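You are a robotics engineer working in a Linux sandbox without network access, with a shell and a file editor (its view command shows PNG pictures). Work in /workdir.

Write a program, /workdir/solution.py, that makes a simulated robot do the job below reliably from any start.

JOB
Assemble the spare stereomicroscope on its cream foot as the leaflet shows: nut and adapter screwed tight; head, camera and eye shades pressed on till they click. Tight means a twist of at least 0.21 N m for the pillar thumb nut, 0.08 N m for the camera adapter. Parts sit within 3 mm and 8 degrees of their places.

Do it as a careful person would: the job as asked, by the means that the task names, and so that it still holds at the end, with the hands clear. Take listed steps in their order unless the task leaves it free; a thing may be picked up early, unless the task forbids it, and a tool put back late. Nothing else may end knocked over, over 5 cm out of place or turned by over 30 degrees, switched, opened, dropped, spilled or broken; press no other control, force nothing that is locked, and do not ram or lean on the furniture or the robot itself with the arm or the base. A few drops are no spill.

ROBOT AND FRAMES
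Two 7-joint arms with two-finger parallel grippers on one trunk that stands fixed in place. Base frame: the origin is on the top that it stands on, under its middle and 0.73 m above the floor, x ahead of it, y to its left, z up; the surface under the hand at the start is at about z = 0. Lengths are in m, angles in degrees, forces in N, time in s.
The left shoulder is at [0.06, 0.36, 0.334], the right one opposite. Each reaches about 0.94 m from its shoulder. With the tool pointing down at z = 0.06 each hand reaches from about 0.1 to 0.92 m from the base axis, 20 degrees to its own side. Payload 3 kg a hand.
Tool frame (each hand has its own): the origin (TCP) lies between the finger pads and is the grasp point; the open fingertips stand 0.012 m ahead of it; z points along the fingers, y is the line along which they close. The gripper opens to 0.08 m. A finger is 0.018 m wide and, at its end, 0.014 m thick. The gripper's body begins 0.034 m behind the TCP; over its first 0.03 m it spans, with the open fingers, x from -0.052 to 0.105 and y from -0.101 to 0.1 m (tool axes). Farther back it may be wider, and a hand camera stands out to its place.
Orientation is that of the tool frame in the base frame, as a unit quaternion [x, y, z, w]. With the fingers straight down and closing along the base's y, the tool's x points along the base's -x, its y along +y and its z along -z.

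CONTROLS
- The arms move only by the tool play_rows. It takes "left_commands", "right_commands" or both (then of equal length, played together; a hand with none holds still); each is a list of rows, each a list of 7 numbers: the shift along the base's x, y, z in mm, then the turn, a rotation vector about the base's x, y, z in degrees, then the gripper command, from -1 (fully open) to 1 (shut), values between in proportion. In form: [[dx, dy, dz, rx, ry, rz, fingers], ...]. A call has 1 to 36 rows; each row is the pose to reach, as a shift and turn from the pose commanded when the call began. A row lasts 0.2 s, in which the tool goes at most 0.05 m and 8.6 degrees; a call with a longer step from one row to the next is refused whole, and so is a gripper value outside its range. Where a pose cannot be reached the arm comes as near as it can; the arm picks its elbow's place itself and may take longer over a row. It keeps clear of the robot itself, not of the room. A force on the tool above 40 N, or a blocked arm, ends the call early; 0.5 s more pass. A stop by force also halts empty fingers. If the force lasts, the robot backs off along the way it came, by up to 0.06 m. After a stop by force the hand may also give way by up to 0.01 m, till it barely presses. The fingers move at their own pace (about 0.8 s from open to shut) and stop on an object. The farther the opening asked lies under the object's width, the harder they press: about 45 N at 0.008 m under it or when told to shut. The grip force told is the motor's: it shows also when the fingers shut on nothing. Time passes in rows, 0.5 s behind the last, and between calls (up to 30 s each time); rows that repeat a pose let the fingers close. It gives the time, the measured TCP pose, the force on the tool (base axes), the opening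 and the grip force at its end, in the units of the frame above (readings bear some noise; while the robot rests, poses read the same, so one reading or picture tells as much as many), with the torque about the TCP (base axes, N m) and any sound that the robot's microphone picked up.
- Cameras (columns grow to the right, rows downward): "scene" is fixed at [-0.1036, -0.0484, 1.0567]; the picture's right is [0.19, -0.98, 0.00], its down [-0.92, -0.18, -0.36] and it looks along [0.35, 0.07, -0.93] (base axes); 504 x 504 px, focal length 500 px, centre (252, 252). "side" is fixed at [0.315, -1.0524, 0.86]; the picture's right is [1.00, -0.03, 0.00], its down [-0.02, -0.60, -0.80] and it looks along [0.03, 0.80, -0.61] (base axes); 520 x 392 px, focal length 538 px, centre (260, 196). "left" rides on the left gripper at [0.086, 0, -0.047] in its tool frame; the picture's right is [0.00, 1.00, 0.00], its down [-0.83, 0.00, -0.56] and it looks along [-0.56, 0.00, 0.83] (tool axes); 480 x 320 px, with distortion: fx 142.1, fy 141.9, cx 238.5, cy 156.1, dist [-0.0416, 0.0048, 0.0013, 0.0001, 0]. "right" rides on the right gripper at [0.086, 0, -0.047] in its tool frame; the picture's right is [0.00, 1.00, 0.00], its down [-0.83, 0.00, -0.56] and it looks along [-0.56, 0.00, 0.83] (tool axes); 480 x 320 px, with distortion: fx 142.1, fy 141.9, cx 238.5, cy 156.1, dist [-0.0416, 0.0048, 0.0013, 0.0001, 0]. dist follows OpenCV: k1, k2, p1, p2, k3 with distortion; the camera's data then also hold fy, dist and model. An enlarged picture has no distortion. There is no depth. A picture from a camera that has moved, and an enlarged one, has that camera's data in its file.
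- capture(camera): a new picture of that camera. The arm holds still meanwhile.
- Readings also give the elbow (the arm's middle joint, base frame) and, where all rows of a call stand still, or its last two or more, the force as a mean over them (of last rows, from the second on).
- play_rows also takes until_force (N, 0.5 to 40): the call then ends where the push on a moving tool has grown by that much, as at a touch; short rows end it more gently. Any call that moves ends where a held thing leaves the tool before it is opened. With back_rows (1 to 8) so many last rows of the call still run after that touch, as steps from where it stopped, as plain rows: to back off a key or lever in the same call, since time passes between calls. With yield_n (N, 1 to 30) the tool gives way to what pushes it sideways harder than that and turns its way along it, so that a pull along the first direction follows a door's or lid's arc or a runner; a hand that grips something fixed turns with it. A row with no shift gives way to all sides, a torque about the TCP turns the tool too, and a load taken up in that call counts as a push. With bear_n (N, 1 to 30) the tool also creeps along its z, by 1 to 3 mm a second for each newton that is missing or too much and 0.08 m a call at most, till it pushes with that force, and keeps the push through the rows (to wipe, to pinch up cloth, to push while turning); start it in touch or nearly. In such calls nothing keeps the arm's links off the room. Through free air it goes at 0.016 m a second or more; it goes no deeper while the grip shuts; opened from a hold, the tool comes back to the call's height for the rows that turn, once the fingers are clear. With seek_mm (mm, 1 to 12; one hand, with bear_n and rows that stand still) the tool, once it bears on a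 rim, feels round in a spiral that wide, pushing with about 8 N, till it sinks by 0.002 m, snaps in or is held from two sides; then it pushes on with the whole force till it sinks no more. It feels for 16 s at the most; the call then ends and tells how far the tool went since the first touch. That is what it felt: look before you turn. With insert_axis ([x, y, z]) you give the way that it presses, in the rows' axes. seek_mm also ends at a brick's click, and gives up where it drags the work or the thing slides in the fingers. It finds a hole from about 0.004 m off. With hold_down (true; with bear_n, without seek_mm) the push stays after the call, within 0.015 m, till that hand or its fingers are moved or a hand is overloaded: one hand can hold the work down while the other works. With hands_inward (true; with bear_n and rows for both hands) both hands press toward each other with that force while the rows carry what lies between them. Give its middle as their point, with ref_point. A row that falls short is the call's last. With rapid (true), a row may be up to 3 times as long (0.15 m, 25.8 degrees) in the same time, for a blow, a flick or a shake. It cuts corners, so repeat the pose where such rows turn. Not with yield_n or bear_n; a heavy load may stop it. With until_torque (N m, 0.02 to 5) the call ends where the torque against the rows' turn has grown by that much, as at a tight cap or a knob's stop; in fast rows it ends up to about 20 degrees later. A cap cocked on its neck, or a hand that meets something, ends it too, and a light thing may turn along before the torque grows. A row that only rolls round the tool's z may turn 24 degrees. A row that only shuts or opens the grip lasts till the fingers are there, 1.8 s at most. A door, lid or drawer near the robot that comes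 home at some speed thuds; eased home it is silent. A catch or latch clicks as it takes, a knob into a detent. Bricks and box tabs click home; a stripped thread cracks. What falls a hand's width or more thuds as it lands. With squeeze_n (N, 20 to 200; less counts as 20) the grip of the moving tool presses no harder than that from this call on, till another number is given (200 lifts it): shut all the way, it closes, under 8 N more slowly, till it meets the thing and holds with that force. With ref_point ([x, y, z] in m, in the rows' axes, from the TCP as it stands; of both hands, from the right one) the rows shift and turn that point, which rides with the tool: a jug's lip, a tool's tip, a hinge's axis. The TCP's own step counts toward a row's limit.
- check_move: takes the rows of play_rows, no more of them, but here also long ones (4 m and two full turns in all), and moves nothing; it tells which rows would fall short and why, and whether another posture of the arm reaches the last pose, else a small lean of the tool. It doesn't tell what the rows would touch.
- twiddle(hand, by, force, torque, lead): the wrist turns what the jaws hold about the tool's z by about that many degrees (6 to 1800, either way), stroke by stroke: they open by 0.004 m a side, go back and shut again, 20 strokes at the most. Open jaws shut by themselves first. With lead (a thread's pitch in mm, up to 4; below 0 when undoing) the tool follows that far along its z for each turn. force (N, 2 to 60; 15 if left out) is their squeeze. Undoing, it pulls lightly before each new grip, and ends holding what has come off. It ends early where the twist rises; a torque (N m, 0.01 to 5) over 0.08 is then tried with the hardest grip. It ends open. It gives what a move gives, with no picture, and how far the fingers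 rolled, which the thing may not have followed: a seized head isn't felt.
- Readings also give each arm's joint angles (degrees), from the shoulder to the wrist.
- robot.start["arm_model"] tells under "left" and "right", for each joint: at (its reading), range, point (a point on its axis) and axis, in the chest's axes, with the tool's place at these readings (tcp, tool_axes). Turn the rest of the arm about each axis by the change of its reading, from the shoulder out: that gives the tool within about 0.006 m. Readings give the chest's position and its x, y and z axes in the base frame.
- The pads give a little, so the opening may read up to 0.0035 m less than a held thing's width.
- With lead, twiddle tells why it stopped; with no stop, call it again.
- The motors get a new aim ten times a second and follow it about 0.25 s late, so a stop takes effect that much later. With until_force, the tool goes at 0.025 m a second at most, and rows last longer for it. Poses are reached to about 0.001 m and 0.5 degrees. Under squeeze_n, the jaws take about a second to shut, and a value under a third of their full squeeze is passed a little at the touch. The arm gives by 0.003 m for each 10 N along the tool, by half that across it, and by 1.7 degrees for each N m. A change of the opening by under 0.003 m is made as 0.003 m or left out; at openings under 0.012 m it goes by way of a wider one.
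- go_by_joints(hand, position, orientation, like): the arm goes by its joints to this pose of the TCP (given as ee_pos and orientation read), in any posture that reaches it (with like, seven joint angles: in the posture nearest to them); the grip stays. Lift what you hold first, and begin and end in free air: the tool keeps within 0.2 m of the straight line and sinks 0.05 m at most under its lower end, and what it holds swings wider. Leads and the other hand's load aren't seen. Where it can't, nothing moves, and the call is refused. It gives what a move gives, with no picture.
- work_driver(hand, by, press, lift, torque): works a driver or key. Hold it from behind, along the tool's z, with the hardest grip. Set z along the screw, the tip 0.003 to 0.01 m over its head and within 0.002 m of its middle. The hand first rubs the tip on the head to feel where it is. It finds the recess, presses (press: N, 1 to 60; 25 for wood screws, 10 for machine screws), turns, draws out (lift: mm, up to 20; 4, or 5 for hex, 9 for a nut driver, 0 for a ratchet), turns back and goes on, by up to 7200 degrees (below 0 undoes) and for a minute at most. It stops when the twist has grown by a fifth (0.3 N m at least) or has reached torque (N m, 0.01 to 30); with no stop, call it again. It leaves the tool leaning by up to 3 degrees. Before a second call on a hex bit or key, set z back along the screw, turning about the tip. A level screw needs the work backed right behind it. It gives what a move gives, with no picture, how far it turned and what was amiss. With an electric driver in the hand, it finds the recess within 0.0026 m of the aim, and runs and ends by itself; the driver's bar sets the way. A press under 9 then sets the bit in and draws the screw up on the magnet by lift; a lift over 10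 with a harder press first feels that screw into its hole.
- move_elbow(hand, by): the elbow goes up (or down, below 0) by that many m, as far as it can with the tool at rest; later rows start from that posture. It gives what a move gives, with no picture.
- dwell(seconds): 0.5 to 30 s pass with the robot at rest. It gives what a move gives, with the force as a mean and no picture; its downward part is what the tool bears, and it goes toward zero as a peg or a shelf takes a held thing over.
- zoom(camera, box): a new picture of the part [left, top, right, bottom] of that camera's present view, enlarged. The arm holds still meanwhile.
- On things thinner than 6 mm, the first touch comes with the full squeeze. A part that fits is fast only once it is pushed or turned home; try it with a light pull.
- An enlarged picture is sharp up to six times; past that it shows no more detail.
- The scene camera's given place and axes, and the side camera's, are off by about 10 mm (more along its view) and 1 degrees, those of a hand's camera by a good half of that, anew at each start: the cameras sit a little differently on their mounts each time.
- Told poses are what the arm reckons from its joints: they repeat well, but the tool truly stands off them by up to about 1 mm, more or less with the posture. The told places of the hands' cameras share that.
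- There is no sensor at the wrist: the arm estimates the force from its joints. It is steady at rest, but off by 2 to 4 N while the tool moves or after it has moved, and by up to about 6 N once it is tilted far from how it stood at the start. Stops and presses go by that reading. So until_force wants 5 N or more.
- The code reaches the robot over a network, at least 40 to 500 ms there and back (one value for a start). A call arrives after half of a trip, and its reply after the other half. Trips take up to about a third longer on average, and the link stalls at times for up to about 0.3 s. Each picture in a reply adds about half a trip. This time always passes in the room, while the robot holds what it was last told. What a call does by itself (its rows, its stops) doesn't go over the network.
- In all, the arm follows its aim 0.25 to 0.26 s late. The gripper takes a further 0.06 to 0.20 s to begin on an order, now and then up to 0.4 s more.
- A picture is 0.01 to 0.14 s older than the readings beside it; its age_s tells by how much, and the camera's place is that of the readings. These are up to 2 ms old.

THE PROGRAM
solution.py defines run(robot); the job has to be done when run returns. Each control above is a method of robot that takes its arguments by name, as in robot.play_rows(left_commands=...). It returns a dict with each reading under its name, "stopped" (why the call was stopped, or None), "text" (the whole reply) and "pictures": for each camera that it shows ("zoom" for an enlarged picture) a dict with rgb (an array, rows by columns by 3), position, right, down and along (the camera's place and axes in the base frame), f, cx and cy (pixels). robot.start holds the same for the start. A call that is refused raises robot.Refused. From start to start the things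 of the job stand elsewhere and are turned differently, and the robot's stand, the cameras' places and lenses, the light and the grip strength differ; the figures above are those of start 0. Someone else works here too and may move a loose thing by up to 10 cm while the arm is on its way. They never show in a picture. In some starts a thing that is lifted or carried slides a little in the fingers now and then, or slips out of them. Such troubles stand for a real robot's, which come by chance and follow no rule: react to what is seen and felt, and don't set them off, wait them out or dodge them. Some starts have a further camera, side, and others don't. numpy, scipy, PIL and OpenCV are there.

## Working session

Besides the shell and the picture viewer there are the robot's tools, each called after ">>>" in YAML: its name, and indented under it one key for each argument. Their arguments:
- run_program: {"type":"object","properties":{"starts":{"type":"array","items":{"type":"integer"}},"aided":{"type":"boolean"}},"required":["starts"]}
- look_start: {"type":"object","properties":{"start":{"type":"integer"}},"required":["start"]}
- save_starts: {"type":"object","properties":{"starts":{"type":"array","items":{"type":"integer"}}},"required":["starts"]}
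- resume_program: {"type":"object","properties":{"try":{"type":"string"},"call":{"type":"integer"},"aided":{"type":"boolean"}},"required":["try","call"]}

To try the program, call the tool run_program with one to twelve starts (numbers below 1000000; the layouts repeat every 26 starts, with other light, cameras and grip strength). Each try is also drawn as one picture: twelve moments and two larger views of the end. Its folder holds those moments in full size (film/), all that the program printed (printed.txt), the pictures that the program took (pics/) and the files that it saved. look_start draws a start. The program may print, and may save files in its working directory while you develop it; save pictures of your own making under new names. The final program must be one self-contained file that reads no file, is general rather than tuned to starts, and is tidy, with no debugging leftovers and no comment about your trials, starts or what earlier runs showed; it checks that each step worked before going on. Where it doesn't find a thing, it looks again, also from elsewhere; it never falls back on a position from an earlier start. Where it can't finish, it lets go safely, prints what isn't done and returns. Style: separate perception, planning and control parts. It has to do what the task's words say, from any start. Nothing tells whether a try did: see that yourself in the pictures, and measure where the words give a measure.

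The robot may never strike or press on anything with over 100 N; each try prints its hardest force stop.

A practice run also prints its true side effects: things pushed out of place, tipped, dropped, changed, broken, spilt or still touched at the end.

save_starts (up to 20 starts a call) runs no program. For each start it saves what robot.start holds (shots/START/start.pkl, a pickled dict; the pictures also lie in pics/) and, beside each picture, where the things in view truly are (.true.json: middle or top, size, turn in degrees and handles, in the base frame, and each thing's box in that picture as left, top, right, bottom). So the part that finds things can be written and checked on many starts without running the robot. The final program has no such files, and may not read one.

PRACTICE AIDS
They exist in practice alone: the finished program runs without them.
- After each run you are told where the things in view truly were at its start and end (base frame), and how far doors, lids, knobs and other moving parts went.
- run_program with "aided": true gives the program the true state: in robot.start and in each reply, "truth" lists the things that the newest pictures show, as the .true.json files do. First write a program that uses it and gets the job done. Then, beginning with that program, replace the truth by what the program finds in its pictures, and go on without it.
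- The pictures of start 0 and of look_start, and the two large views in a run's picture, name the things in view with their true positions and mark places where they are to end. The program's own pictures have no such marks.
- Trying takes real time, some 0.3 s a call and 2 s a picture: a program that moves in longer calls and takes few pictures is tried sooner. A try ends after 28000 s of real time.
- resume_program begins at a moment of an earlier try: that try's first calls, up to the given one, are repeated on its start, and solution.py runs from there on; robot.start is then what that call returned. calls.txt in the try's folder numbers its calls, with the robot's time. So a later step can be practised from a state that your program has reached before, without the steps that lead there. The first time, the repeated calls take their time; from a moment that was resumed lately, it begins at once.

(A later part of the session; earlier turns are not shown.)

```bash
cd /workdir && cat src/b_xkit.py src/i_mover.py
```

```text
# Each paint against the bench's wood, in logarithms: red to green, blue to green, how far these may stray,
# and the least and the greatest brightness.
PAINTS = dict(cream=(-0.21, 0.23, 0.15, -0.3, 3), black=(-0.2, 0.25, 0.32, -3, 0.05),
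              metal=(-0.23, 0.29, 0.25, -3, 3), glass=(-0.38, 0.43, 0.3, -3, 3), blue=(-0.55, 0.8, 0.3, -3, 3),
              green=(-0.88, 0, 0.4, -3, 3), red=(0.6, 0.22, 0.45, -3, 3), yellow=(-0.05, -0.2, 0.45, -3, 3))
GROUNDS = dict(wood=(0, 0, 0.1, -0.8, 3), mat=(-0.68, 0.54, 0.1, -0.9, 3), line=(-0.52, 0.46, 0.1, -0.45, 3))


@dataclass(eq=False)
class Grip:
    tool: np.ndarray        # the tool's pose in the part's frame
    width: float
    cost: float


def grips(width, heights, pitches=(0,), yaws=(0,), at=(0, 0), back=0.0, cost=0.0):
    """Grips across a part. A pitch above 0 leans the hand away from its camera; `back` draws it out a little."""
    return [Grip(mm(*at, height) @ turn(z=yaw) @ turn(y=pitch) @ mm(z=back) @ FINGERS_DOWN, width * MM,
                 cost + abs(pitch) / 20 + 0.3 * rank)
            for rank, height in enumerate(heights) for pitch in pitches for yaw in yaws]


@dataclass(eq=False)
class Kind:
    """A sort of part. Its frame stands under the hole or shank by which it is fitted, with z as in the assembly."""
    name: str
    solids: list
    grips: list = field(default_factory=list)
    period: float = 0.0     # the least turn about z that makes no difference; 0 for a round part
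    lies: bool = False      # whether it is laid out on its side
    reversible: bool = False

    def turns(self, step=15):
        """The turns about z, at least `step` apart, that make no difference."""
        return [turn(z=angle) for angle in np.arange(0, 360, self.period or step)]

    @cached_property
    def hull(self):
        return np.concatenate([solid.corners() for solid in self.solids])

    @cached_property
    def outline(self):
        """A few of the hull's points, spread over it."""
        corners = self.hull[ConvexHull(self.hull).vertices]
        return corners[::len(corners) // 40 + 1]

    @cached_property
    def centre(self):
        return (self.hull.min(axis=0) + self.hull.max(axis=0)) / 2

    @cached_property
    def radius(self):
        return np.linalg.norm(self.hull - self.centre, axis=1).max()

    @cached_property
    def grain(self):
        return np.clip(self.radius / 18, 1.6 * MM, 5 * MM)

    @cached_property
    def skin(self):
        """Points spread over the faces, and the number of each one's paint."""
        patches = [solid.skin(self.grain) for solid in self.solids]
        paints = [list(PAINTS).index(solid.paint) for solid in self.solids]
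        return np.concatenate(patches), np.repeat(paints, [len(patch) for patch in patches])

    @cached_property
    def mass_centre(self):
        return np.average([solid.skin(self.grain).mean(axis=0) for solid in self.solids], axis=0,
                          weights=[solid.volume for solid in self.solids])

    @cached_property
    def rests(self):
        """The ways in which the part can stay on a table, with its centre over the origin; the most upright first."""
        faces = ConvexHull(self.hull - self.mass_centre).equations
        footings = -faces[:, None, :3] * faces[:, None, 3:]
        if self.period:
            leans = np.cross(faces[:, None, :3], np.vstack([np.eye(3), -np.eye(3)]))
            footings = footings + 0.04 * faces[:, None, 3:] * leans
        stable = (footings @ faces[:, :3].T + faces[:, 3]).max(axis=(1, 2)) < 0.02 * MM
        downs = [-UP]
        for down in faces[stable][np.argsort(-faces[stable, 3]), :3]:
            down = down if self.period else np.array([-np.hypot(*down[:2]), 0, down[2]])
            twins = [down * (side, side, end) for side in ((1, -1) if self.period == 180 else (1,))
                     for end in ((1, -1) if self.reversible else (1,))]
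            if all(angle_between(twin, other) > 20 for other in downs for twin in twins):
                downs.append(down)
        tilts = [turn(*unit(np.cross(down, -UP) + (0, 1e-9, 0)) * angle_between(down, -UP))
                 for down in sorted(downs, key=lambda down: down[2])]
        return [shift(*-transform(t, self.centre)[:2], -transform(t, self.hull)[:, 2].min()) @ t for t in tilts]

    @property
    def usual_rest(self):
        return self.rests[1 if self.lies else 0]

    def leanings(self, rest):
        """A rest, and the poses tilted over each side of it from which the part surely falls back to it."""
        poses, hull = [rest], transform(rest, self.hull)
        for axis in np.vstack([np.eye(3)[:2], -np.eye(3)[:2]]):
            tilts = [turn(*axis * angle) for angle in range(0, 56, 2)]
            heights = [transform(t @ rest, self.mass_centre)[2] - transform(t, hull)[:, 2].min() for t in tilts]
            safe = int(0.6 * np.append(np.diff(heights) > 0, False).argmin())
            pivot = hull[transform(tilts[safe], hull)[:, 2].argmin()]
            poses += [shift(*pivot[:2]) @ tilts[safe] @ shift(*-pivot) @ rest] if safe > 3 else []
        return poses


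LEANS = (0, 15, -15, 30, -25, 42, 51)
TUBES = [mm(side * 30, -19.4, 42) @ turn(x=30) for side in (1, -1)]
AXLES = [mm(z=26) @ turn(y=side * 90) for side in (1, -1)]

ARM_BASES = [solid.moved(mm(60, side * 360)) for side in (1, -1) for solid in (
    rod("cream", 10, 0, 20, core=(74, 85), at=mm(-70)), rod("cream", 72, 0, 60, core=(40, 0), at=mm(-40)),
    rod("cream", 64, 60, 140, core=(20, 0), at=mm(-20)), rod("cream", 57, 140, 330))]
STAND = Kind("robot's stand", [rod("black", 49, 0, 88), rod("black", 1, 87, 110, core=(96, 27), at=mm(-22)),
                               rod("black", 26, 0, 900, at=mm(-14, 0, 108) @ turn(y=-9)), *ARM_BASES])
EASEL = Kind("leaflet", [
    rod("cream", 1, -4, 0, core=(149, 210), at=mm(z=4) @ turn(y=-61) @ mm(150)),
    rod("metal", 1, 0, 3, core=(94, 210), at=mm(95))], period=360)
FOOT = Kind("microscope foot", [
    rod("cream", 15.5, 0, 15.6, bevel=1, core=(56.8, 71.8)),
    rod("cream", 8, 15.6, 18.5, core=(57.6, 45.7), at=mm(y=-26.8)),
    tube("cream", 28.8, 28.9, 18.4, 18.5, at=mm(y=-27)),
    rod("cream", 4, 15.6, 65, core=(14.9, 11.9), at=mm(y=57)),
    rod("metal", 1, 65, 136.4, core=(10.8, 7.8), at=mm(y=57)),
    rod("metal", 4.7, 136.4, 150.5, at=mm(y=57)),
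    *(rod("metal", 2.1, 18.5, 30.2, at=mm(side * 50, -19)) for side in (1, -1))], period=360)
DISC = Kind("stage disc", [rod("cream", 28, 0, 8.8)],
            grips(55.5, (17.2, 18.5), LEANS) + grips(55.5, (18.2,), (52, 54), at=(7, 0), cost=1), reversible=True)
CLIP = Kind("stage clip", [rod("metal", 8.5, 0, 17.7, bevel=0.8, hole=3.9),
                           rod("metal", 0.1, 6.1, 7.1, core=(13.9, 3.4), at=mm(22))],
            grips(17, (16.5, 18), LEANS, (0, 180)) + grips(17, (21,), LEANS[:3], range(15, 360, 30), cost=1), period=360)
COLLAR = Kind("stop collar", [Solid("black", (1.2, 0), (5.5, 0), (5.5, 23.8), (1.2, 23.8), core=(12.8, 9.8))],
              grips(30.6, (26,), LEANS) + grips(36.6, (26,), LEANS, (90,)), period=180, reversible=True)
FOCUS_ARM = Kind("focus arm", [
    Solid("cream", (0.1, 0), (8, 0), (8, 47.6), (0.1, 47.6), core=(12.2, 9.2)),
    rod("cream", 2, 16.5, 32.9, core=(12.8, 18.7), at=mm(y=-36.2)),
    tube("cream", 26.6, 29.8, 18.9, 33.7, at=mm(y=-84)),
    rod("cream", 1.5, 0, 16.5, core=(8.5, 3.5), at=mm(y=-50)),
    rod("metal", 3, -38, 38, at=AXLES[0]), rod("metal", 9.2, -21.9, 21.9, at=AXLES[0])],
    grips(29.6, (33,), LEANS, (90, -90), at=(0, -36)) + grips(34.4, (48,), LEANS, (0, 180), cost=1)
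    + grips(59.6, (31,), LEANS, (90, -90), at=(0, -84), cost=3), period=360)
NUT = Kind("pillar thumb nut", [rod("black", 15.1, 0, 19, bevel=1.5, hole=6.3)], grips(31, (16.5,), LEANS))
WHEEL = Kind("focus wheel", [
    Solid("blue", (0, 4.2), (4.2, 0), (17.9, 0), (18.7, 0.8), (18.7, 18.5), (17.2, 20), (0, 20)),
    rod("metal", 9, 20, 20.2)],
    grips(37, (18,), (45, 30, 15, 0, -15)))
LIGHT = Kind("light ring", [
    Solid("black", (19.3, 0), (23.5, 0), (25.5, 2), (25.5, 21.5), (29.3, 21.5), (29.3, 35), (20.7, 35), (19.3, 33.4)),
    tube("cream", 25, 25.6, 2.8, 6.6), tube("yellow", 28.8, 29.4, 24.9, 31.2)], grips(58.5, (37,), LEANS))
OBJECTIVE = Kind("zoom objective", [
    rod("black", 18.7, 0, 43), tube("red", 18.2, 18.8, 3.4, 7.4), rod("cream", 26, 43, 52.7),
    rod("metal", 21.3, 52.7, 87, bevel=1.5), rod("glass", 14.9, 87, 87.1)], grips(43, (77,), LEANS))
ZOOM_RING = Kind("zoom ring", [tube("black", 22.7, 27.8, 0, 19.8)], grips(55.5, (18,), LEANS), reversible=True)
HEAD = Kind("binocular head", [
    rod("cream", 9.8, 13.8, 38.7, core=(35, 18)), tube("cream", 22, 26, 0, 13.8),
    rod("metal", 8.8, 38.7, 51.6, bevel=1, at=mm(y=12.1)), rod("glass", 6.8, 51.6, 51.7, at=mm(y=12.1)),
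    *(tube("black", 11.3, 13.8, 3, 23.8, at=pose) for pose in TUBES)],
    grips(55.6, (40,), (0,), (0, 180)), period=360)
ADAPTER = Kind("camera adapter", [rod("metal", 14.2, 0, 31.7), rod("black", 10.8, 31.7, 41, bevel=1)],
               grips(28.5, (21,), (-45, -60, -75, -90, 75, 90), back=4), lies=True)
CAMERA = Kind("camera", [
    tube("black", 12.8, 19.9, 0, 9.5), rod("red", 21.9, 9.5, 33.7, bevel=2), rod("glass", 13, 33.7, 33.9)],
    grips(43.8, (26,), LEANS))
EYEPIECE = Kind("eyepiece", [
    rod("metal", 10, 0, 19.3), rod("black", 14.3, 19.3, 41.2), tube("cream", 13.8, 14.4, 20.7, 22.8),
    rod("black", 12, 41.2, 49, bevel=1.2), rod("glass", 9, 49, 49.1)], grips(28, (37,), LEANS))
SHADE = Kind("eye shade", [Solid("green", (12.3, 0), (15.6, 0), (15.6, 8.2), (18, 17.2), (15.4, 17.2), (12.3, 8.2))],
             grips(36, (16,), LEANS))


@dataclass(eq=False)
class Step:
    """How one part is fitted. Heights are in mm above its seat."""
    kind: Kind
    parent: Kind            # the part that takes it
    seat: np.ndarray        # its pose in the parent's frame
    entry: float            # the height at which it first meets its parent
    action: str = "set"     # set, slide, press or screw
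    stop: float = 0.0       # the height down to which a light push has to bring it
    effort: float = 0.0     # the hardest push in N, or the twist in N m
    pitch: float = 0.0      # of a thread, in mm
    which: int = 0          # of two parents of one kind


LEAFLET = [
    Step(DISC, FOOT, mm(0, -27, 16), 4, stop=2),
    *(Step(CLIP, FOOT, mm(side * 50, -19, 19.5) @ turn(z=90 + side * 90), 12, stop=2) for side in (1, -1)),
    Step(COLLAR, FOOT, mm(0, 57, 66), 86, "slide", 28),
    Step(FOCUS_ARM, FOOT, mm(0, 57, 90), 62, stop=4),
    Step(NUT, FOCUS_ARM, mm(z=48), 14, "screw", 7.8, effort=0.36, pitch=1.25),
    *(Step(WHEEL, FOCUS_ARM, axle @ mm(z=23), 15) for axle in AXLES),
    Step(LIGHT, FOCUS_ARM, mm(0, -84, 12.3), 22, stop=4),
    Step(OBJECTIVE, LIGHT, mm(z=-8), 43, stop=4),
    Step(ZOOM_RING, OBJECTIVE, mm(z=54), 34, stop=4),
    Step(HEAD, OBJECTIVE, mm(z=74), 14, "press", 5, effort=32),
    Step(ADAPTER, HEAD, mm(0, 12.1, 40.3), 11.4, "screw", 2.7, effort=0.22, pitch=1.0),
    Step(CAMERA, ADAPTER, mm(z=31.7), 10, "press", 6.5, effort=30),
    *(Step(EYEPIECE, HEAD, pose @ mm(z=4.5), 20, stop=1) for pose in TUBES),
    *(Step(SHADE, EYEPIECE, mm(z=41.2), 8, "press", 2, effort=22, which=which) for which in (0, 1))]

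HEAD_STEP = next(step for step in LEAFLET if step.kind is HEAD)

SCREWING_GRIPS = {NUT: grips(31, (16.5,))[0], ADAPTER: grips(28.5, (27,))[0]}
STEADYING_GRIPS = [grip for side in (1, -1) for pitch in (-90, -80, -70, -60)
                   for grip in grips(58, (25,), (pitch,), (90 + side * 90,), (side * 38, 0), cost=pitch / 10 + 4.5)]


# ======================================================================================
# Control: taking the arms through the room
# ======================================================================================

@dataclass
class Load:
    part: Part
    grip: Grip
    as_gripped: np.ndarray  # the part's pose in the tool frame when it was taken
    in_tool: np.ndarray     # and when it was last seen
    place: Approach         # where it is to go
    failures: int = 0


def other_hand(hand):
    return HANDS[1 - HANDS.index(hand)]


class Mover:
    """Routes one arm at a time through free air. The other one is parked first, unless it is steadying the work."""

    def __init__(self, link, bench):
        self.link, self.bench = link, bench
        self.arms = {hand: Arm(link, hand) for hand in HANDS}
        self.loads = dict.fromkeys(HANDS)
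        self.exits = dict.fromkeys(HANDS)       # for a hand in a dock, the pose from which it went in
        self.steadying = None

    def lift_hands(self):
        for arm in self.arms.values():
            arm.move(shift(-0.04, 0, 0.14) @ arm.aim)

    def room_taken(self):
        """The lowest and the highest corner of a ground plan that holds both arms as they stand, with a margin."""
        balls = np.vstack([arm_balls(arm.kinematics, arm.posture, arm.opening) for arm in self.arms.values()])
        places, radii = balls[:, :2], balls[:, 3:] + Router.MARGIN
        return (places - radii).min(axis=0), (places + radii).max(axis=0)

    def planner(self, hand, *without, other_posture=None):
        """A planner for one arm. Unless told otherwise, the other one is taken to be parked if it need not stay."""
        other = self.arms[other_hand(hand)]
        if other_posture is None:
            other_posture = other.posture if other.hand == self.steadying else PARKED
        balls = arm_balls(other.kinematics, other_posture, other.opening)
        balls[np.flatnonzero(LINK_OF_BALL == 0), 3] += SHOULDER_BERTH
        posts = [post(x, y, r, z - r, z + r) for x, y, z, r in balls]
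        return Planner(self.arms[hand].kinematics, self.bench.blocks(*without) + posts)

    def planners(self, *without):
        return {hand: self.planner(hand, *without) for hand in HANDS if hand != self.steadying}

    def balls(self, hand):
        arm, load = self.arms[hand], self.loads[hand]
        balls = hand_balls(max(arm.opening, arm.asked_opening))
        if load is None:
            return balls
        hull = transform(load.in_tool, load.part.kind.outline)
        return np.vstack([balls, np.column_stack([hull, np.full(len(hull), 3 * MM)])])

    def route(self, hand, posture):
        """Takes an arm to a posture. Tells whether there was a free way."""
        arm = self.arms[hand]
        planner = self.planner(hand, other_posture=self.arms[other_hand(hand)].posture)
        stages = Router(planner, arm.posture, posture, self.balls(hand)).way()
        for path, end in stages or ():
            arm.follow(path)
            arm.take_posture(end)
        return bool(stages)

    def park(self, hand):
        arm = self.arms[hand]
        if gap(arm.pose, arm.kinematics.tool(PARKED)) > 0.03 and not self.route(hand, PARKED):
            raise Trouble(f"the {hand} arm has no free way to its parking place")

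    def make_room(self, hand):
        if other_hand(hand) != self.steadying:
            self.park(other_hand(hand))

    def arrive(self, hand, approach):
        """Takes a hand to the far end of a dock."""
        self.make_room(hand)
        if not self.route(hand, approach.posture):
            raise Trouble(f"the {hand} arm has no free way")
        self.exits[hand] = self.arms[hand].aim

    def withdraw(self, hand):
        """Takes a hand straight out of its dock, slowly at first and without turning it."""
        arm, exit = self.arms[hand], self.exits[hand]
        if exit is not None:
            end = arm.aim.copy()
            end[:3, 3] = exit[:3, 3]
            near = blend(arm.aim, end, min(0.03 / max(gap(arm.aim, end), 1e-6), 1))
            arm.follow(fine_path([arm.aim, near], 0.008)[1:] + fine_path([near, end])[1:])
            self.exits[hand] = None

    def visit(self, hand, poses):
        """Goes to the least awkward of some tool poses in free air. Tells whether one could be reached."""
        self.make_room(hand)
        planner, now, options = self.planner(hand), self.arms[hand].posture, []
        for pose in poses:
            if planner.hand_clearance(pose, self.balls(hand)) > 0.025:
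                cost, postures = planner.best_run([pose])
                options += [(cost + np.abs(postures[0] - now).max() / 200, postures[0])] if cost < 6 else []
        return any(self.route(hand, posture) for _, posture in sorted(options, key=lambda o: o[0])[:3])
```

```bash
cd /workdir && cat src/j_observer.py src/f_control.py
```

```text
# ======================================================================================
# Perception: keeping the model of the bench up to date
# ======================================================================================

class Observer:
    """Measures single parts from close by."""

    # From where a part is examined: how much farther off than its size asks for, the slant and the tool's lean.
    CLOSE_BY = ((0, 45, 12), (0.06, 30, 0))
    FARTHER_OFF = ((0.12, 45, 12), (0.16, 25, 0))

    def __init__(self, mover):
        self.mover, self.bench = mover, mover.bench
        self.cameras = {hand: HandCamera(arm) for hand, arm in mover.arms.items()}

    def look(self, hand, point, radius):
        """A view of the surroundings of a point, with the hands and what they hold as cover."""
        view, load = self.cameras[hand].look(point, radius), self.mover.loads[hand]
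        if self.mover.steadying:
            arm = self.mover.arms[self.mover.steadying]
            view = view.behind(placed(hand_solids(arm.opening), arm.pose))
        return view.behind(placed(load.part.kind.solids, self.cameras[hand].tool_in(view) @ load.in_tool) if load else ())

    def find_load(self, hand):
        """Looks at a held part. It is where it was last seen, unless the view shows better that it has slid between
        the pads. A long slide has to show more plainly than a short one."""
        camera, load = self.cameras[hand], self.mover.loads[hand]
        kind = load.part.kind
        view = camera.look(transform(camera.arm.pose @ load.in_tool, kind.centre), kind.radius + 0.012)
        tool = camera.tool_in(view)

        def merit(fit):
            length, angle = np.linalg.norm(twist_between(tool, fit.pose @ inverse(load.as_gripped)).reshape(2, 3), axis=1)
            return fit.support + 0.6 * view.colour_match(Part(kind, fit.pose)) - 12 * length - 0.17 * angle

        steady = relocate([view], Part(kind, tool @ load.in_tool), (0.5, 0.7, 0.5, 0.3, 0.7, 0.3), tool)
        slid = max((relocate([view], Part(kind, tool @ load.as_gripped), (3, 0.7, 3, 0.5, 6, 0.5), tool, reach,
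                             range(-swing, swing + 1, 6), ((0, 0, 1), (1, 0, 0)))
                    for reach, swing in ((0, 0), (0.005, 6), (0.012, 24))), key=merit)
        load.in_tool = inverse(tool) @ (slid if merit(slid) > merit(steady) + 0.03 else steady).pose

    def among_others(self, views, parts):
        """The views with every other part nearby as cover."""
        cover = [solid for other in self.bench.parts() for solid in other.solids
                 if other not in parts and np.linalg.norm(other.centre - parts[0].centre) < 0.16 + other.kind.radius]
        return [view.behind(cover) for view in views]

    def bears_out(self, view, part):
        return convincing(relocate([view], part, (0.7, 0.7, 0.7, 0.3, 0.3, 0.7)).support, view.colour_match(part))

    def find_loose(self, views, part, reach):
        """Finds a part on the table near where it was; raises Trouble if the newest view does not show it."""
        views = self.among_others(views, [part])
        swings = range(-12, 13, 4) if part.kind.period or abs(part.pose[2, 2]) < 0.9 else (0,)
        part.pose = relocate(views, part, (4, 4, 0.4, 0.2, 0.2, 4), None, reach, swings).pose
        if not self.bears_out(views[-1], part):
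            self.bench.forget(part)
            raise Surprise(f"the {part.kind.name} is not where it was")

    def examine(self, part, reach):
        """Goes round a part that has turned up in a new place, to tell how it rests. Forgets it if it is not there."""
        views, distance = [], 0.12 + 1.3 * part.kind.radius
        hands = [hand for hand in HANDS[::1 if part.centre[1] > 0 else -1] if not self.mover.loads[hand]]
        for hand in hands:
            for bearing in (-120, 0, 120) if len(views) < 2 else ():
                if any(self.mover.visit(hand, [self.cameras[hand].aimed(part.centre, distance + more, bearing + aside, *tilts)
                                               for more, *tilts in stations for aside in (0, -25, 25)])
                       for stations in (self.CLOSE_BY, self.FARTHER_OFF)):
                    views.append(self.look(hand, part.centre, part.kind.radius + 0.025))
        if views:
            part.pose = identify(self.among_others(views, [part]), part.kind, part.centre[:2], reach)
            if part.pose is None:
                self.bench.forget(part)

    def find_assembly(self, view):
        """The foot, with what sits firmly on it, is where it was, unless the view shows better that it was pushed."""
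        self.bench.reseat()
        foot, firm = self.bench.foot, self.bench.fitted[:LEAFLET.index(HEAD_STEP) + 1]
        views, whole = self.among_others([view], firm), joined(firm, foot.pose)
        steady = relocate(views, whole, (1, 1, 0.3, 0.1, 0.1, 0.2), whole.pose)
        if steady.count < 60:
            return
        pushed = relocate(views, whole, (3, 3, 0.3, 0.1, 0.1, 2), whole.pose, 0.008, (-3, 0, 3))
        fit = pushed if pushed.support > steady.support + 0.08 else steady
        if fit.support < 0.2:
            raise Surprise("the microscope is not where it was")
        foot.pose = levelled(fit.pose)
        self.bench.reseat()

    def find_fitted(self, views, part, roughly):
        """Finds a fitted part within its play, and moves the parts fitted after it along. The head is taken to have
        turned far only if the views show that better."""
        play = 0.5 + 1.5 * self.bench.level(part.kind)
        tilt = 1.0 if part.kind is EYEPIECE else 0.25
        doubt = (min(play, 2), min(play, 2), 0.5, tilt, tilt, 2 if part.kind.period else 0.01)
        views, reach = self.among_others(views, [part]), play * MM if roughly and play > 2 else 0
        fit = relocate(views, part, doubt, part.pose, reach)
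        if part.kind is HEAD and roughly:
            turned = relocate(views, part, doubt, part.pose, reach, range(-24, 25, 4))
            fit = turned if turned.evidence > fit.evidence + 5 else fit
        self.bench.move_from(part, fit.pose @ inverse(part.pose))
        if part.kind is HEAD:
            self.bench.head_turn = wrap(heading(part.pose) - heading(self.bench.foot.pose))

    def find_seat(self, views, step, roughly):
        """Finds the part that takes this step's part, by way of the head if that carries it."""
        if self.bench.level(step.parent) > self.bench.level(HEAD):
            self.find_fitted(views, self.bench.find(HEAD), roughly)
            roughly = False
        self.find_fitted(views, self.bench.parent(step), roughly)

    def head_offset(self):
        """Goes to look at the microscope with each hand. Returns the head's pose relative to its place over the foot."""
        foot, head, offsets = self.bench.foot, self.bench.find(HEAD), []
        for (hand, camera), side in zip(self.cameras.items(), (-90, 90)):
            stations = [camera.aimed(head.centre, 0.22, side + aside, 22, 0) for aside in (0, -30, 30, -60, 60)]
            if self.mover.visit(hand, stations):
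                view = self.look(hand, head.centre - 0.06 * UP, 0.13)
                self.find_assembly(view)
                fit = relocate(self.among_others([view], [foot]), foot, (2, 2, 0.2, 0.03, 0.03, 1), foot.pose)
                foot.pose = levelled(fit.pose)
                self.bench.reseat()
                self.find_fitted([view], head, True)
                offsets.append(twist_between(self.bench.seat(HEAD_STEP), head.pose))
        if not offsets:
            raise Trouble("no hand can get a view of the head")
        return levelled(nudged(np.eye(4), np.mean(offsets, axis=0)))

    def find_on_seat(self, view, step):
        """Finds this step's part on its seat or on the way in; raises Trouble if the view does not show it there."""
        part = self.bench.perched = self.bench.perched or Part(step.kind, self.bench.seat(step))
        if step.kind is not HEAD:
            self.find_seat([view], step, True)
        seat = self.bench.seat(step)
        view, = self.among_others([view], [part])
        swings = range(-40, 41, 5) if step.kind in (CLIP, HEAD) else (0,)
        poses = [seat @ mm(z=height) @ turn(z=swing) for height in range(0, int(step.entry) + 4, 2) for swing in swings]
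        part.pose = search(view, step.kind.solids, poses, 1.5 * MM, seat[:3, :2].T).pose
        part.pose = relocate([view], part, (0.8, 0.8, 3, 1.5, 1.5, 3 if step.kind.period else 0.01), part.pose).pose
        if not self.bears_out(view, part):
            self.bench.perched = None
            raise Surprise(f"the {step.kind.name} is not to be seen on its seat")


# From where the table is scanned: the hand, its camera's place, the tool's lean and two corners of what it covers.
STATIONS = (("left", (0.36, 0.36, 0.55), -13, (0.0, 0.0), (0.85, 0.85)),
            ("left", (0.2, 0.5, 0.55), -16, (-0.08, 0.38), (0.3, 0.85)),
            ("left", (0.26, 0.14, 0.55), -16, (-0.08, -0.25), (0.7, 0.6)),
            ("right", (0.36, -0.36, 0.55), -13, (0.0, -0.62), (0.85, 0.1)),
            ("right", (0.2, -0.5, 0.55), -16, (-0.08, -0.62), (0.3, -0.38)),
            ("right", (0.26, -0.12, 0.55), -16, (-0.08, -0.55), (0.7, 0.3)))
OTHER_PLACES = ((0, 0, 0), (0.12, -0.05, 0), (-0.03, -0.1, 0.03))

# From where the foot is seen for calibration: bearing, slant, the tool's lean and distance.
FOOT_VIEWS = ((0, 25, 0, 0.28), (-70, 45, 5, 0.27), (-140, 25, 0, 0.28),
              (180, 40, 15, 0.25), (140, 25, 0, 0.22), (70, 45, 5, 0.27))


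def walls(low, high):
    """The walls behind and left of the top. What lies right of the part that was seen is taken to be in use, and
    no arm is to reach round the back of the camera's pole."""
    back, left = np.subtract(high, 8 * MM)
    return [box((back, -2, 0), (2, 2, 2)), box((-1, left, 0), (2, 2, 2)),
            box((-1, -0.01, 0), (-0.15, 0.01, 2)), box((-0.15, -0.01, 0), (-0.05, 0.01, 0.5)),
            box((-1, -2, 0), (2, low[1], 0.3 if low[1] < -0.59 else 2))]


def unseen(height):
    return box((0.12, -1, 0), (1, 1, height))


class Surveyor:
    """Finds out what is on the bench, at first and whenever a part has gone astray."""

    def __init__(self, mover, observer):
        self.mover, self.bench, self.observer, self.cameras = mover, mover.bench, observer, observer.cameras
        self.top, self.places = None, itertools.cycle(OTHER_PLACES)

    def scan(self, stations=STATIONS, offset=(0, 0, 0)):
        """Pairs of a hand and its sheet, one for each station that an empty hand can reach."""
        sheets = []
        for hand, eye, lean, low, high in stations:
            camera = self.cameras[hand]
            if not self.mover.loads[hand] and self.mover.visit(hand, [camera.aimed(np.add(eye, offset), 0, 0, 0, lean)]):
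                links = [solid for arm in self.mover.arms.values() for solid in arm_solids(arm.kinematics, arm.posture)]
                sheets.append((hand, camera.scan(low, high, [link for link in links if link.at[2, 3] < eye[2] - 0.1])))
        return sheets

    def overviews(self, sheets):
        return [self.cameras[hand].overview(sheet) for hand, sheet in sheets]

    def find_easel(self, views, spot, reach, turns):
        finder = Finder(views, [Part(STAND, np.eye(4))] + self.bench.fitted, self.top)
        merit, pose = finder.locate(EASEL, np.eye(4), spot, reach, turns)
        if merit > 0:
            self.bench.fixtures[1:] = [Part(EASEL, pose)]

    def find_foot(self, views):
        """The foot in the view that shows it best, or None. Before calibration the views do not agree."""
        found = [candidate for view in views for finder in [Finder([view], self.bench.fixtures, self.top)]
                 for spot, radius in finder.blobs() for candidate in finder.candidates([FOOT], spot, radius, False)
                 if finder.in_sight(candidate[1])]
        return max(found, key=lambda candidate: candidate[0], default=(0, None))[1]

    def follow_microscope(self, views, least):
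        """Looks for the foot, with all that is on it, within a shove of where it was. Tells whether it has moved by
        more than `least`."""
        self.bench.reseat()
        foot = self.bench.foot
        whole, turns = joined(self.bench.fitted, foot.pose), heading(foot.pose) + np.arange(-42, 43, 7)
        finder = Finder(views, self.bench.fixtures, self.top)
        merit, pose = finder.locate(whole.kind, np.eye(4), foot.pose[:2, 3], 0.12, turns)
        change, ends = levelled(pose) @ inverse(foot.pose), [foot.pose @ mm(y=y) for y in (-80, 80)]
        moved = merit > 0.15 and max(gap(change @ end, end) for end in ends) > least
        if moved:
            self.bench.move_from(foot, change)
        return moved

    def sight_foot(self, hand, bearing, slant, lean, distance, roughly):
        """The view and the fit of the foot from one side; None if the hand cannot get there."""
        camera, foot = self.cameras[hand], self.bench.foot
        if not self.mover.visit(hand, [camera.aimed(foot.centre - 0.03 * UP, distance + more, bearing + aside, slant, lean)
                                       for more in (0, 0.05) for aside in (0, -20, 20)]):
            return None
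        view = camera.look(foot.centre - 0.02 * UP, 0.12)
        depths, swings = (range(-18, 19, 9), range(-4, 5, 2)) if roughly else ((-6, 0, 6), (0,))
        poses = [along(foot.pose @ turn(z=swing), view.pose[:3, 2], depth * MM) for depth in depths for swing in swings]
        fit = refine([view], FOOT.solids, search(view, FOOT.solids, poses, 0.025).pose, (8, 8, 15, 2, 2, 2))
        return view, refine([view], FOOT.solids, fit.pose, (8, 8, 15, 2, 2, 2))

    def calibrate(self, hand):
        """Calibrates a camera on the foot. Tells whether the foot stayed in one place meanwhile."""
        camera, sightings = self.cameras[hand], []
        middle = [station for station in STATIONS if station[0] == hand][-1]
        for side in FOOT_VIEWS:
            view, fit = self.sight_foot(hand, *side, not sightings) or (None, None)
            if fit and fit.support > 0.3:
                sightings.append(camera.sighting(view, fit))
                if camera.calibrate(sightings, self.bench.foot) > 5 * MM:
                    camera.calibrate(sightings[-1:], self.bench.foot)
                    return False
            elif fit and self.follow_microscope(self.overviews(self.scan([middle])), 0.02):
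                return False
        if len(sightings) < 3:
            raise Trouble(f"the {hand} camera did not see the foot from enough sides")
        return True

    def first_look(self):
        """Scans the table till the foot is found. Where no wall has been seen yet, the arms go no farther out than
        they stood. Returns the sheets and the foot."""
        low, high = self.mover.room_taken()
        sheets, views = [], []
        for offset in OTHER_PLACES:
            for station in STATIONS:
                self.bench.room = [unseen(0.3)] + walls(low, np.maximum(high, (0.7, 0)))
                for hand, sheet in self.scan([station], offset):
                    sheets.append((hand, sheet))
                    views.append(self.cameras[hand].overview(sheet))
                    self.top = bench_top(views)
                    low, high = np.minimum(low, self.top[0]), np.maximum(high, self.top[1])
            if views:
                self.find_easel(views, (self.top[1, 0] - 0.21, 0.05), 0.3, np.arange(-24, 25, 6))
                foot = self.find_foot(views)
                if foot:
                    return sheets, foot
        raise Trouble("the microscope's foot is not to be seen")

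    def explore(self):
        """Finds the walls, the leaflet and the foot, calibrates the cameras on the foot, and finds the parts."""
        self.bench.fitted = []
        sheets, foot = self.first_look()
        self.bench.fitted, first_place = [foot], foot.pose
        self.bench.room = [unseen(0.14)] + walls(*self.top)
        for hand in reversed(HANDS):
            if not any(self.calibrate(hand) for _ in range(4)):
                raise Trouble("the microscope's foot does not stay in one place")
        views = self.overviews(self.scan() if gap(foot.pose, first_place) > 0.025 else sheets)
        self.top = bench_top(views)
        for easel in self.bench.fixtures[1:]:
            self.find_easel(views, easel.pose[:2, 3], 0.05, heading(easel.pose) + np.arange(-8, 9, 4))
        self.bench.room = walls(*self.top)
        self.bench.loose = Finder(views, self.bench.parts(), self.top).gather(self.missing())

    def missing(self):
        """The kinds of the parts whose places are not known."""
        held = [load.part for load in self.mover.loads.values() if load]
        known = Counter(part.kind for part in self.bench.parts() + held)
        return list((Counter(step.kind for step in LEAFLET) - known).elements())

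    def update(self, views):
        """Forgets the parts that the views show to be gone, and looks for all that are missing."""
        finder = Finder(views, self.bench.fixtures + self.bench.fitted, self.top)
        self.bench.loose = [part for part in self.bench.loose if not finder.in_sight(part) or finder.confirms(part)]
        finder.note(self.bench.loose)
        found = finder.gather(self.missing(), any_rest=True)
        self.bench.loose += found
        for part in found:
            self.observer.examine(part, 0.012)
        for kind in self.missing():
            for spot in finder.leftovers(kind)[:3]:
                if kind in self.missing():
                    self.bench.loose.append(Part(kind, shift(*spot) @ kind.usual_rest))
                    self.observer.examine(self.bench.loose[-1], 0.025)

    def review(self, kind):
        """Scans the table again, each time from other places, till there is a part of this kind to go on with."""
        for offset in itertools.islice(self.places, len(OTHER_PLACES)):
            views = self.overviews(self.scan(offset=offset))
            if views:
                self.follow_microscope(views, 6 * MM)
                self.update(views)
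            if kind not in self.missing() or any(part.kind is kind for part in self.bench.loose):
                return
        raise Trouble(f"the {kind.name} is not to be seen anywhere")


# ======================================================================================
# Control: one arm with its gripper
# ======================================================================================

FULLY_OPEN = 0.08


class Link:
    """Passes calls to the robot, keeps its newest readings and counts the clicks that it hears."""

    def __init__(self, robot):
        self.robot, self.reading, self.clicks = robot, robot.start, 0

    def call(self, name, **arguments):
        try:
            reply = getattr(self.robot, name)(**arguments)
        except self.robot.Refused as refusal:
            raise Trouble(f"{name} was refused: {refusal}") from refusal
        if "left_ee_pos" in reply:
            self.reading = reply
        self.clicks += any(sound in str(reply.get("heard")) for sound in ("snap", "click"))
        return reply


class Arm:
    """Moves one arm by rows and keeps track of the pose that it was last told."""

    def __init__(self, link, hand):
        self.link, self.hand = link, hand
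        self.kinematics = Kinematics(hand, link.robot.start)
        self.aim = self.pose
        self.asked_opening = FULLY_OPEN

    def read(self, name):
        return np.array(self.link.reading[f"{self.hand}_{name}"], float)

    @property
    def pose(self):
        pose = shift(*self.read("ee_pos"))
        pose[:3, :3] = Rotation.from_quat(self.read("orientation")).as_matrix()
        return pose

    @property
    def posture(self):
        return self.read("joint angles")

    @property
    def opening(self):
        return float(self.read("width"))

    @property
    def force(self):
        return self.read("wrist_force")

    def play(self, path, **options):
        """Plays up to 36 poses as rows. Returns the reply, with "halt": why it ended early, or None."""
        fingers = 1 - 2 * self.asked_opening / FULLY_OPEN
        rows = [[*(pose - self.aim)[:3, 3] / MM, *rotation_between(self.aim, pose), fingers] for pose in path]
        reply = self.link.call("play_rows", **{f"{self.hand}_commands": np.round(rows, 4).tolist()}, **options)
        reply["halt"] = reply["stopped"] or next((key for key in reply if "out of reach" in key), None)
        if "bear_n" in options or "yield_n" in options or (reply["halt"] and "until_force" not in options):
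            self.aim = self.pose
        elif reply["halt"]:
            self.aim = min(fine_path([self.aim, *path], 0.2 * MM), key=lambda pose: gap(pose, self.pose))
        else:
            self.aim = path[-1]
        return reply

    def follow(self, path, **options):
        """Goes along a path of any length; raises Trouble if it is held up."""
        path = fine_path([self.aim, *path], 0.048, 8.4)[1:]
        for chunk in np.array_split(np.array(path), (len(path) + 35) // 36):
            halt = self.play(list(chunk), **options)["halt"]
            if halt:
                raise Surprise(f"the {self.hand} arm was held up: {halt}")

    def move(self, pose, step=0.03, **options):
        self.follow(fine_path([self.aim, pose], step, 7.0)[1:], **options)

    def steered(self, pose):
        """The aim that takes the tool to a pose if it goes on lagging behind its aim as it does now."""
        aim = turn(*rotation_between(self.pose, self.aim)) @ pose
        aim[:3, 3] = pose[:3, 3] + (self.aim - self.pose)[:3, 3]
        return aim

    def take_posture(self, posture):
        """Swings the elbow round to a posture that holds the tool where it is."""
        if np.abs(posture - self.posture).max() > 4:
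            reply = self.link.call("go_by_joints", hand=self.hand, position=self.aim[:3, 3].tolist(), like=posture.tolist(),
                                   orientation=Rotation.from_matrix(self.aim[:3, :3]).as_quat().tolist())
            if reply["stopped"]:
                self.aim = self.pose
                raise Surprise(f"the {self.hand} arm was held up: {reply['stopped']}")

    def feel(self, pose, force, step=0.003):
        """Goes slowly toward a pose till the push has grown by `force`. Returns the reply."""
        aim = self.steered(pose)
        return self.play(fine_path([self.aim, aim], max(step, gap(self.aim, aim) / 35))[1:], until_force=force)

    def touch(self, pose, force, step=0.003):
        """Feels toward a pose till it is reached or a second stop at the same place shows something in the way."""
        for attempt in range(5):
            before = self.pose
            if not self.feel(pose, force, step)["halt"] or (attempt and gap(before, self.pose) < 1.5 * MM):
                return

    def seek(self, way, force=8):
        """Bears along a direction and feels round for the hole."""
        self.play([self.aim] * 2, bear_n=force, seek_mm=3, insert_axis=way.tolist())

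    def unwind(self, pose, back):
        """Goes to the place and the axis of a pose, and rolls the last joint to so many degrees short of its middle."""
        roll, now = -back - self.kinematics.roll(self.posture), heading(inverse(pose) @ self.aim)
        self.follow([pose @ turn(z=now + share * roll) for share in (0, 0.5, 1)])

    def twiddle(self, degrees, torque, pitch):
        """Screws down what lies between the jaws, by so many degrees at most. Tells whether the torque was reached."""
        reply = self.link.call("twiddle", hand=self.hand, by=degrees, force=25, torque=torque, lead=pitch)
        self.aim, self.asked_opening = self.pose, self.opening
        return "torque asked for" in (reply["stopped"] or "")

    def open(self, opening=FULLY_OPEN):
        self.asked_opening = min(opening, FULLY_OPEN)
        self.play([self.aim])

    def close(self):
        self.asked_opening = 0.0
        self.play([self.aim] * 3, squeeze_n=60)

    def grasps(self, width):
        return -4.5 * MM < self.opening - width < 2 * MM
```

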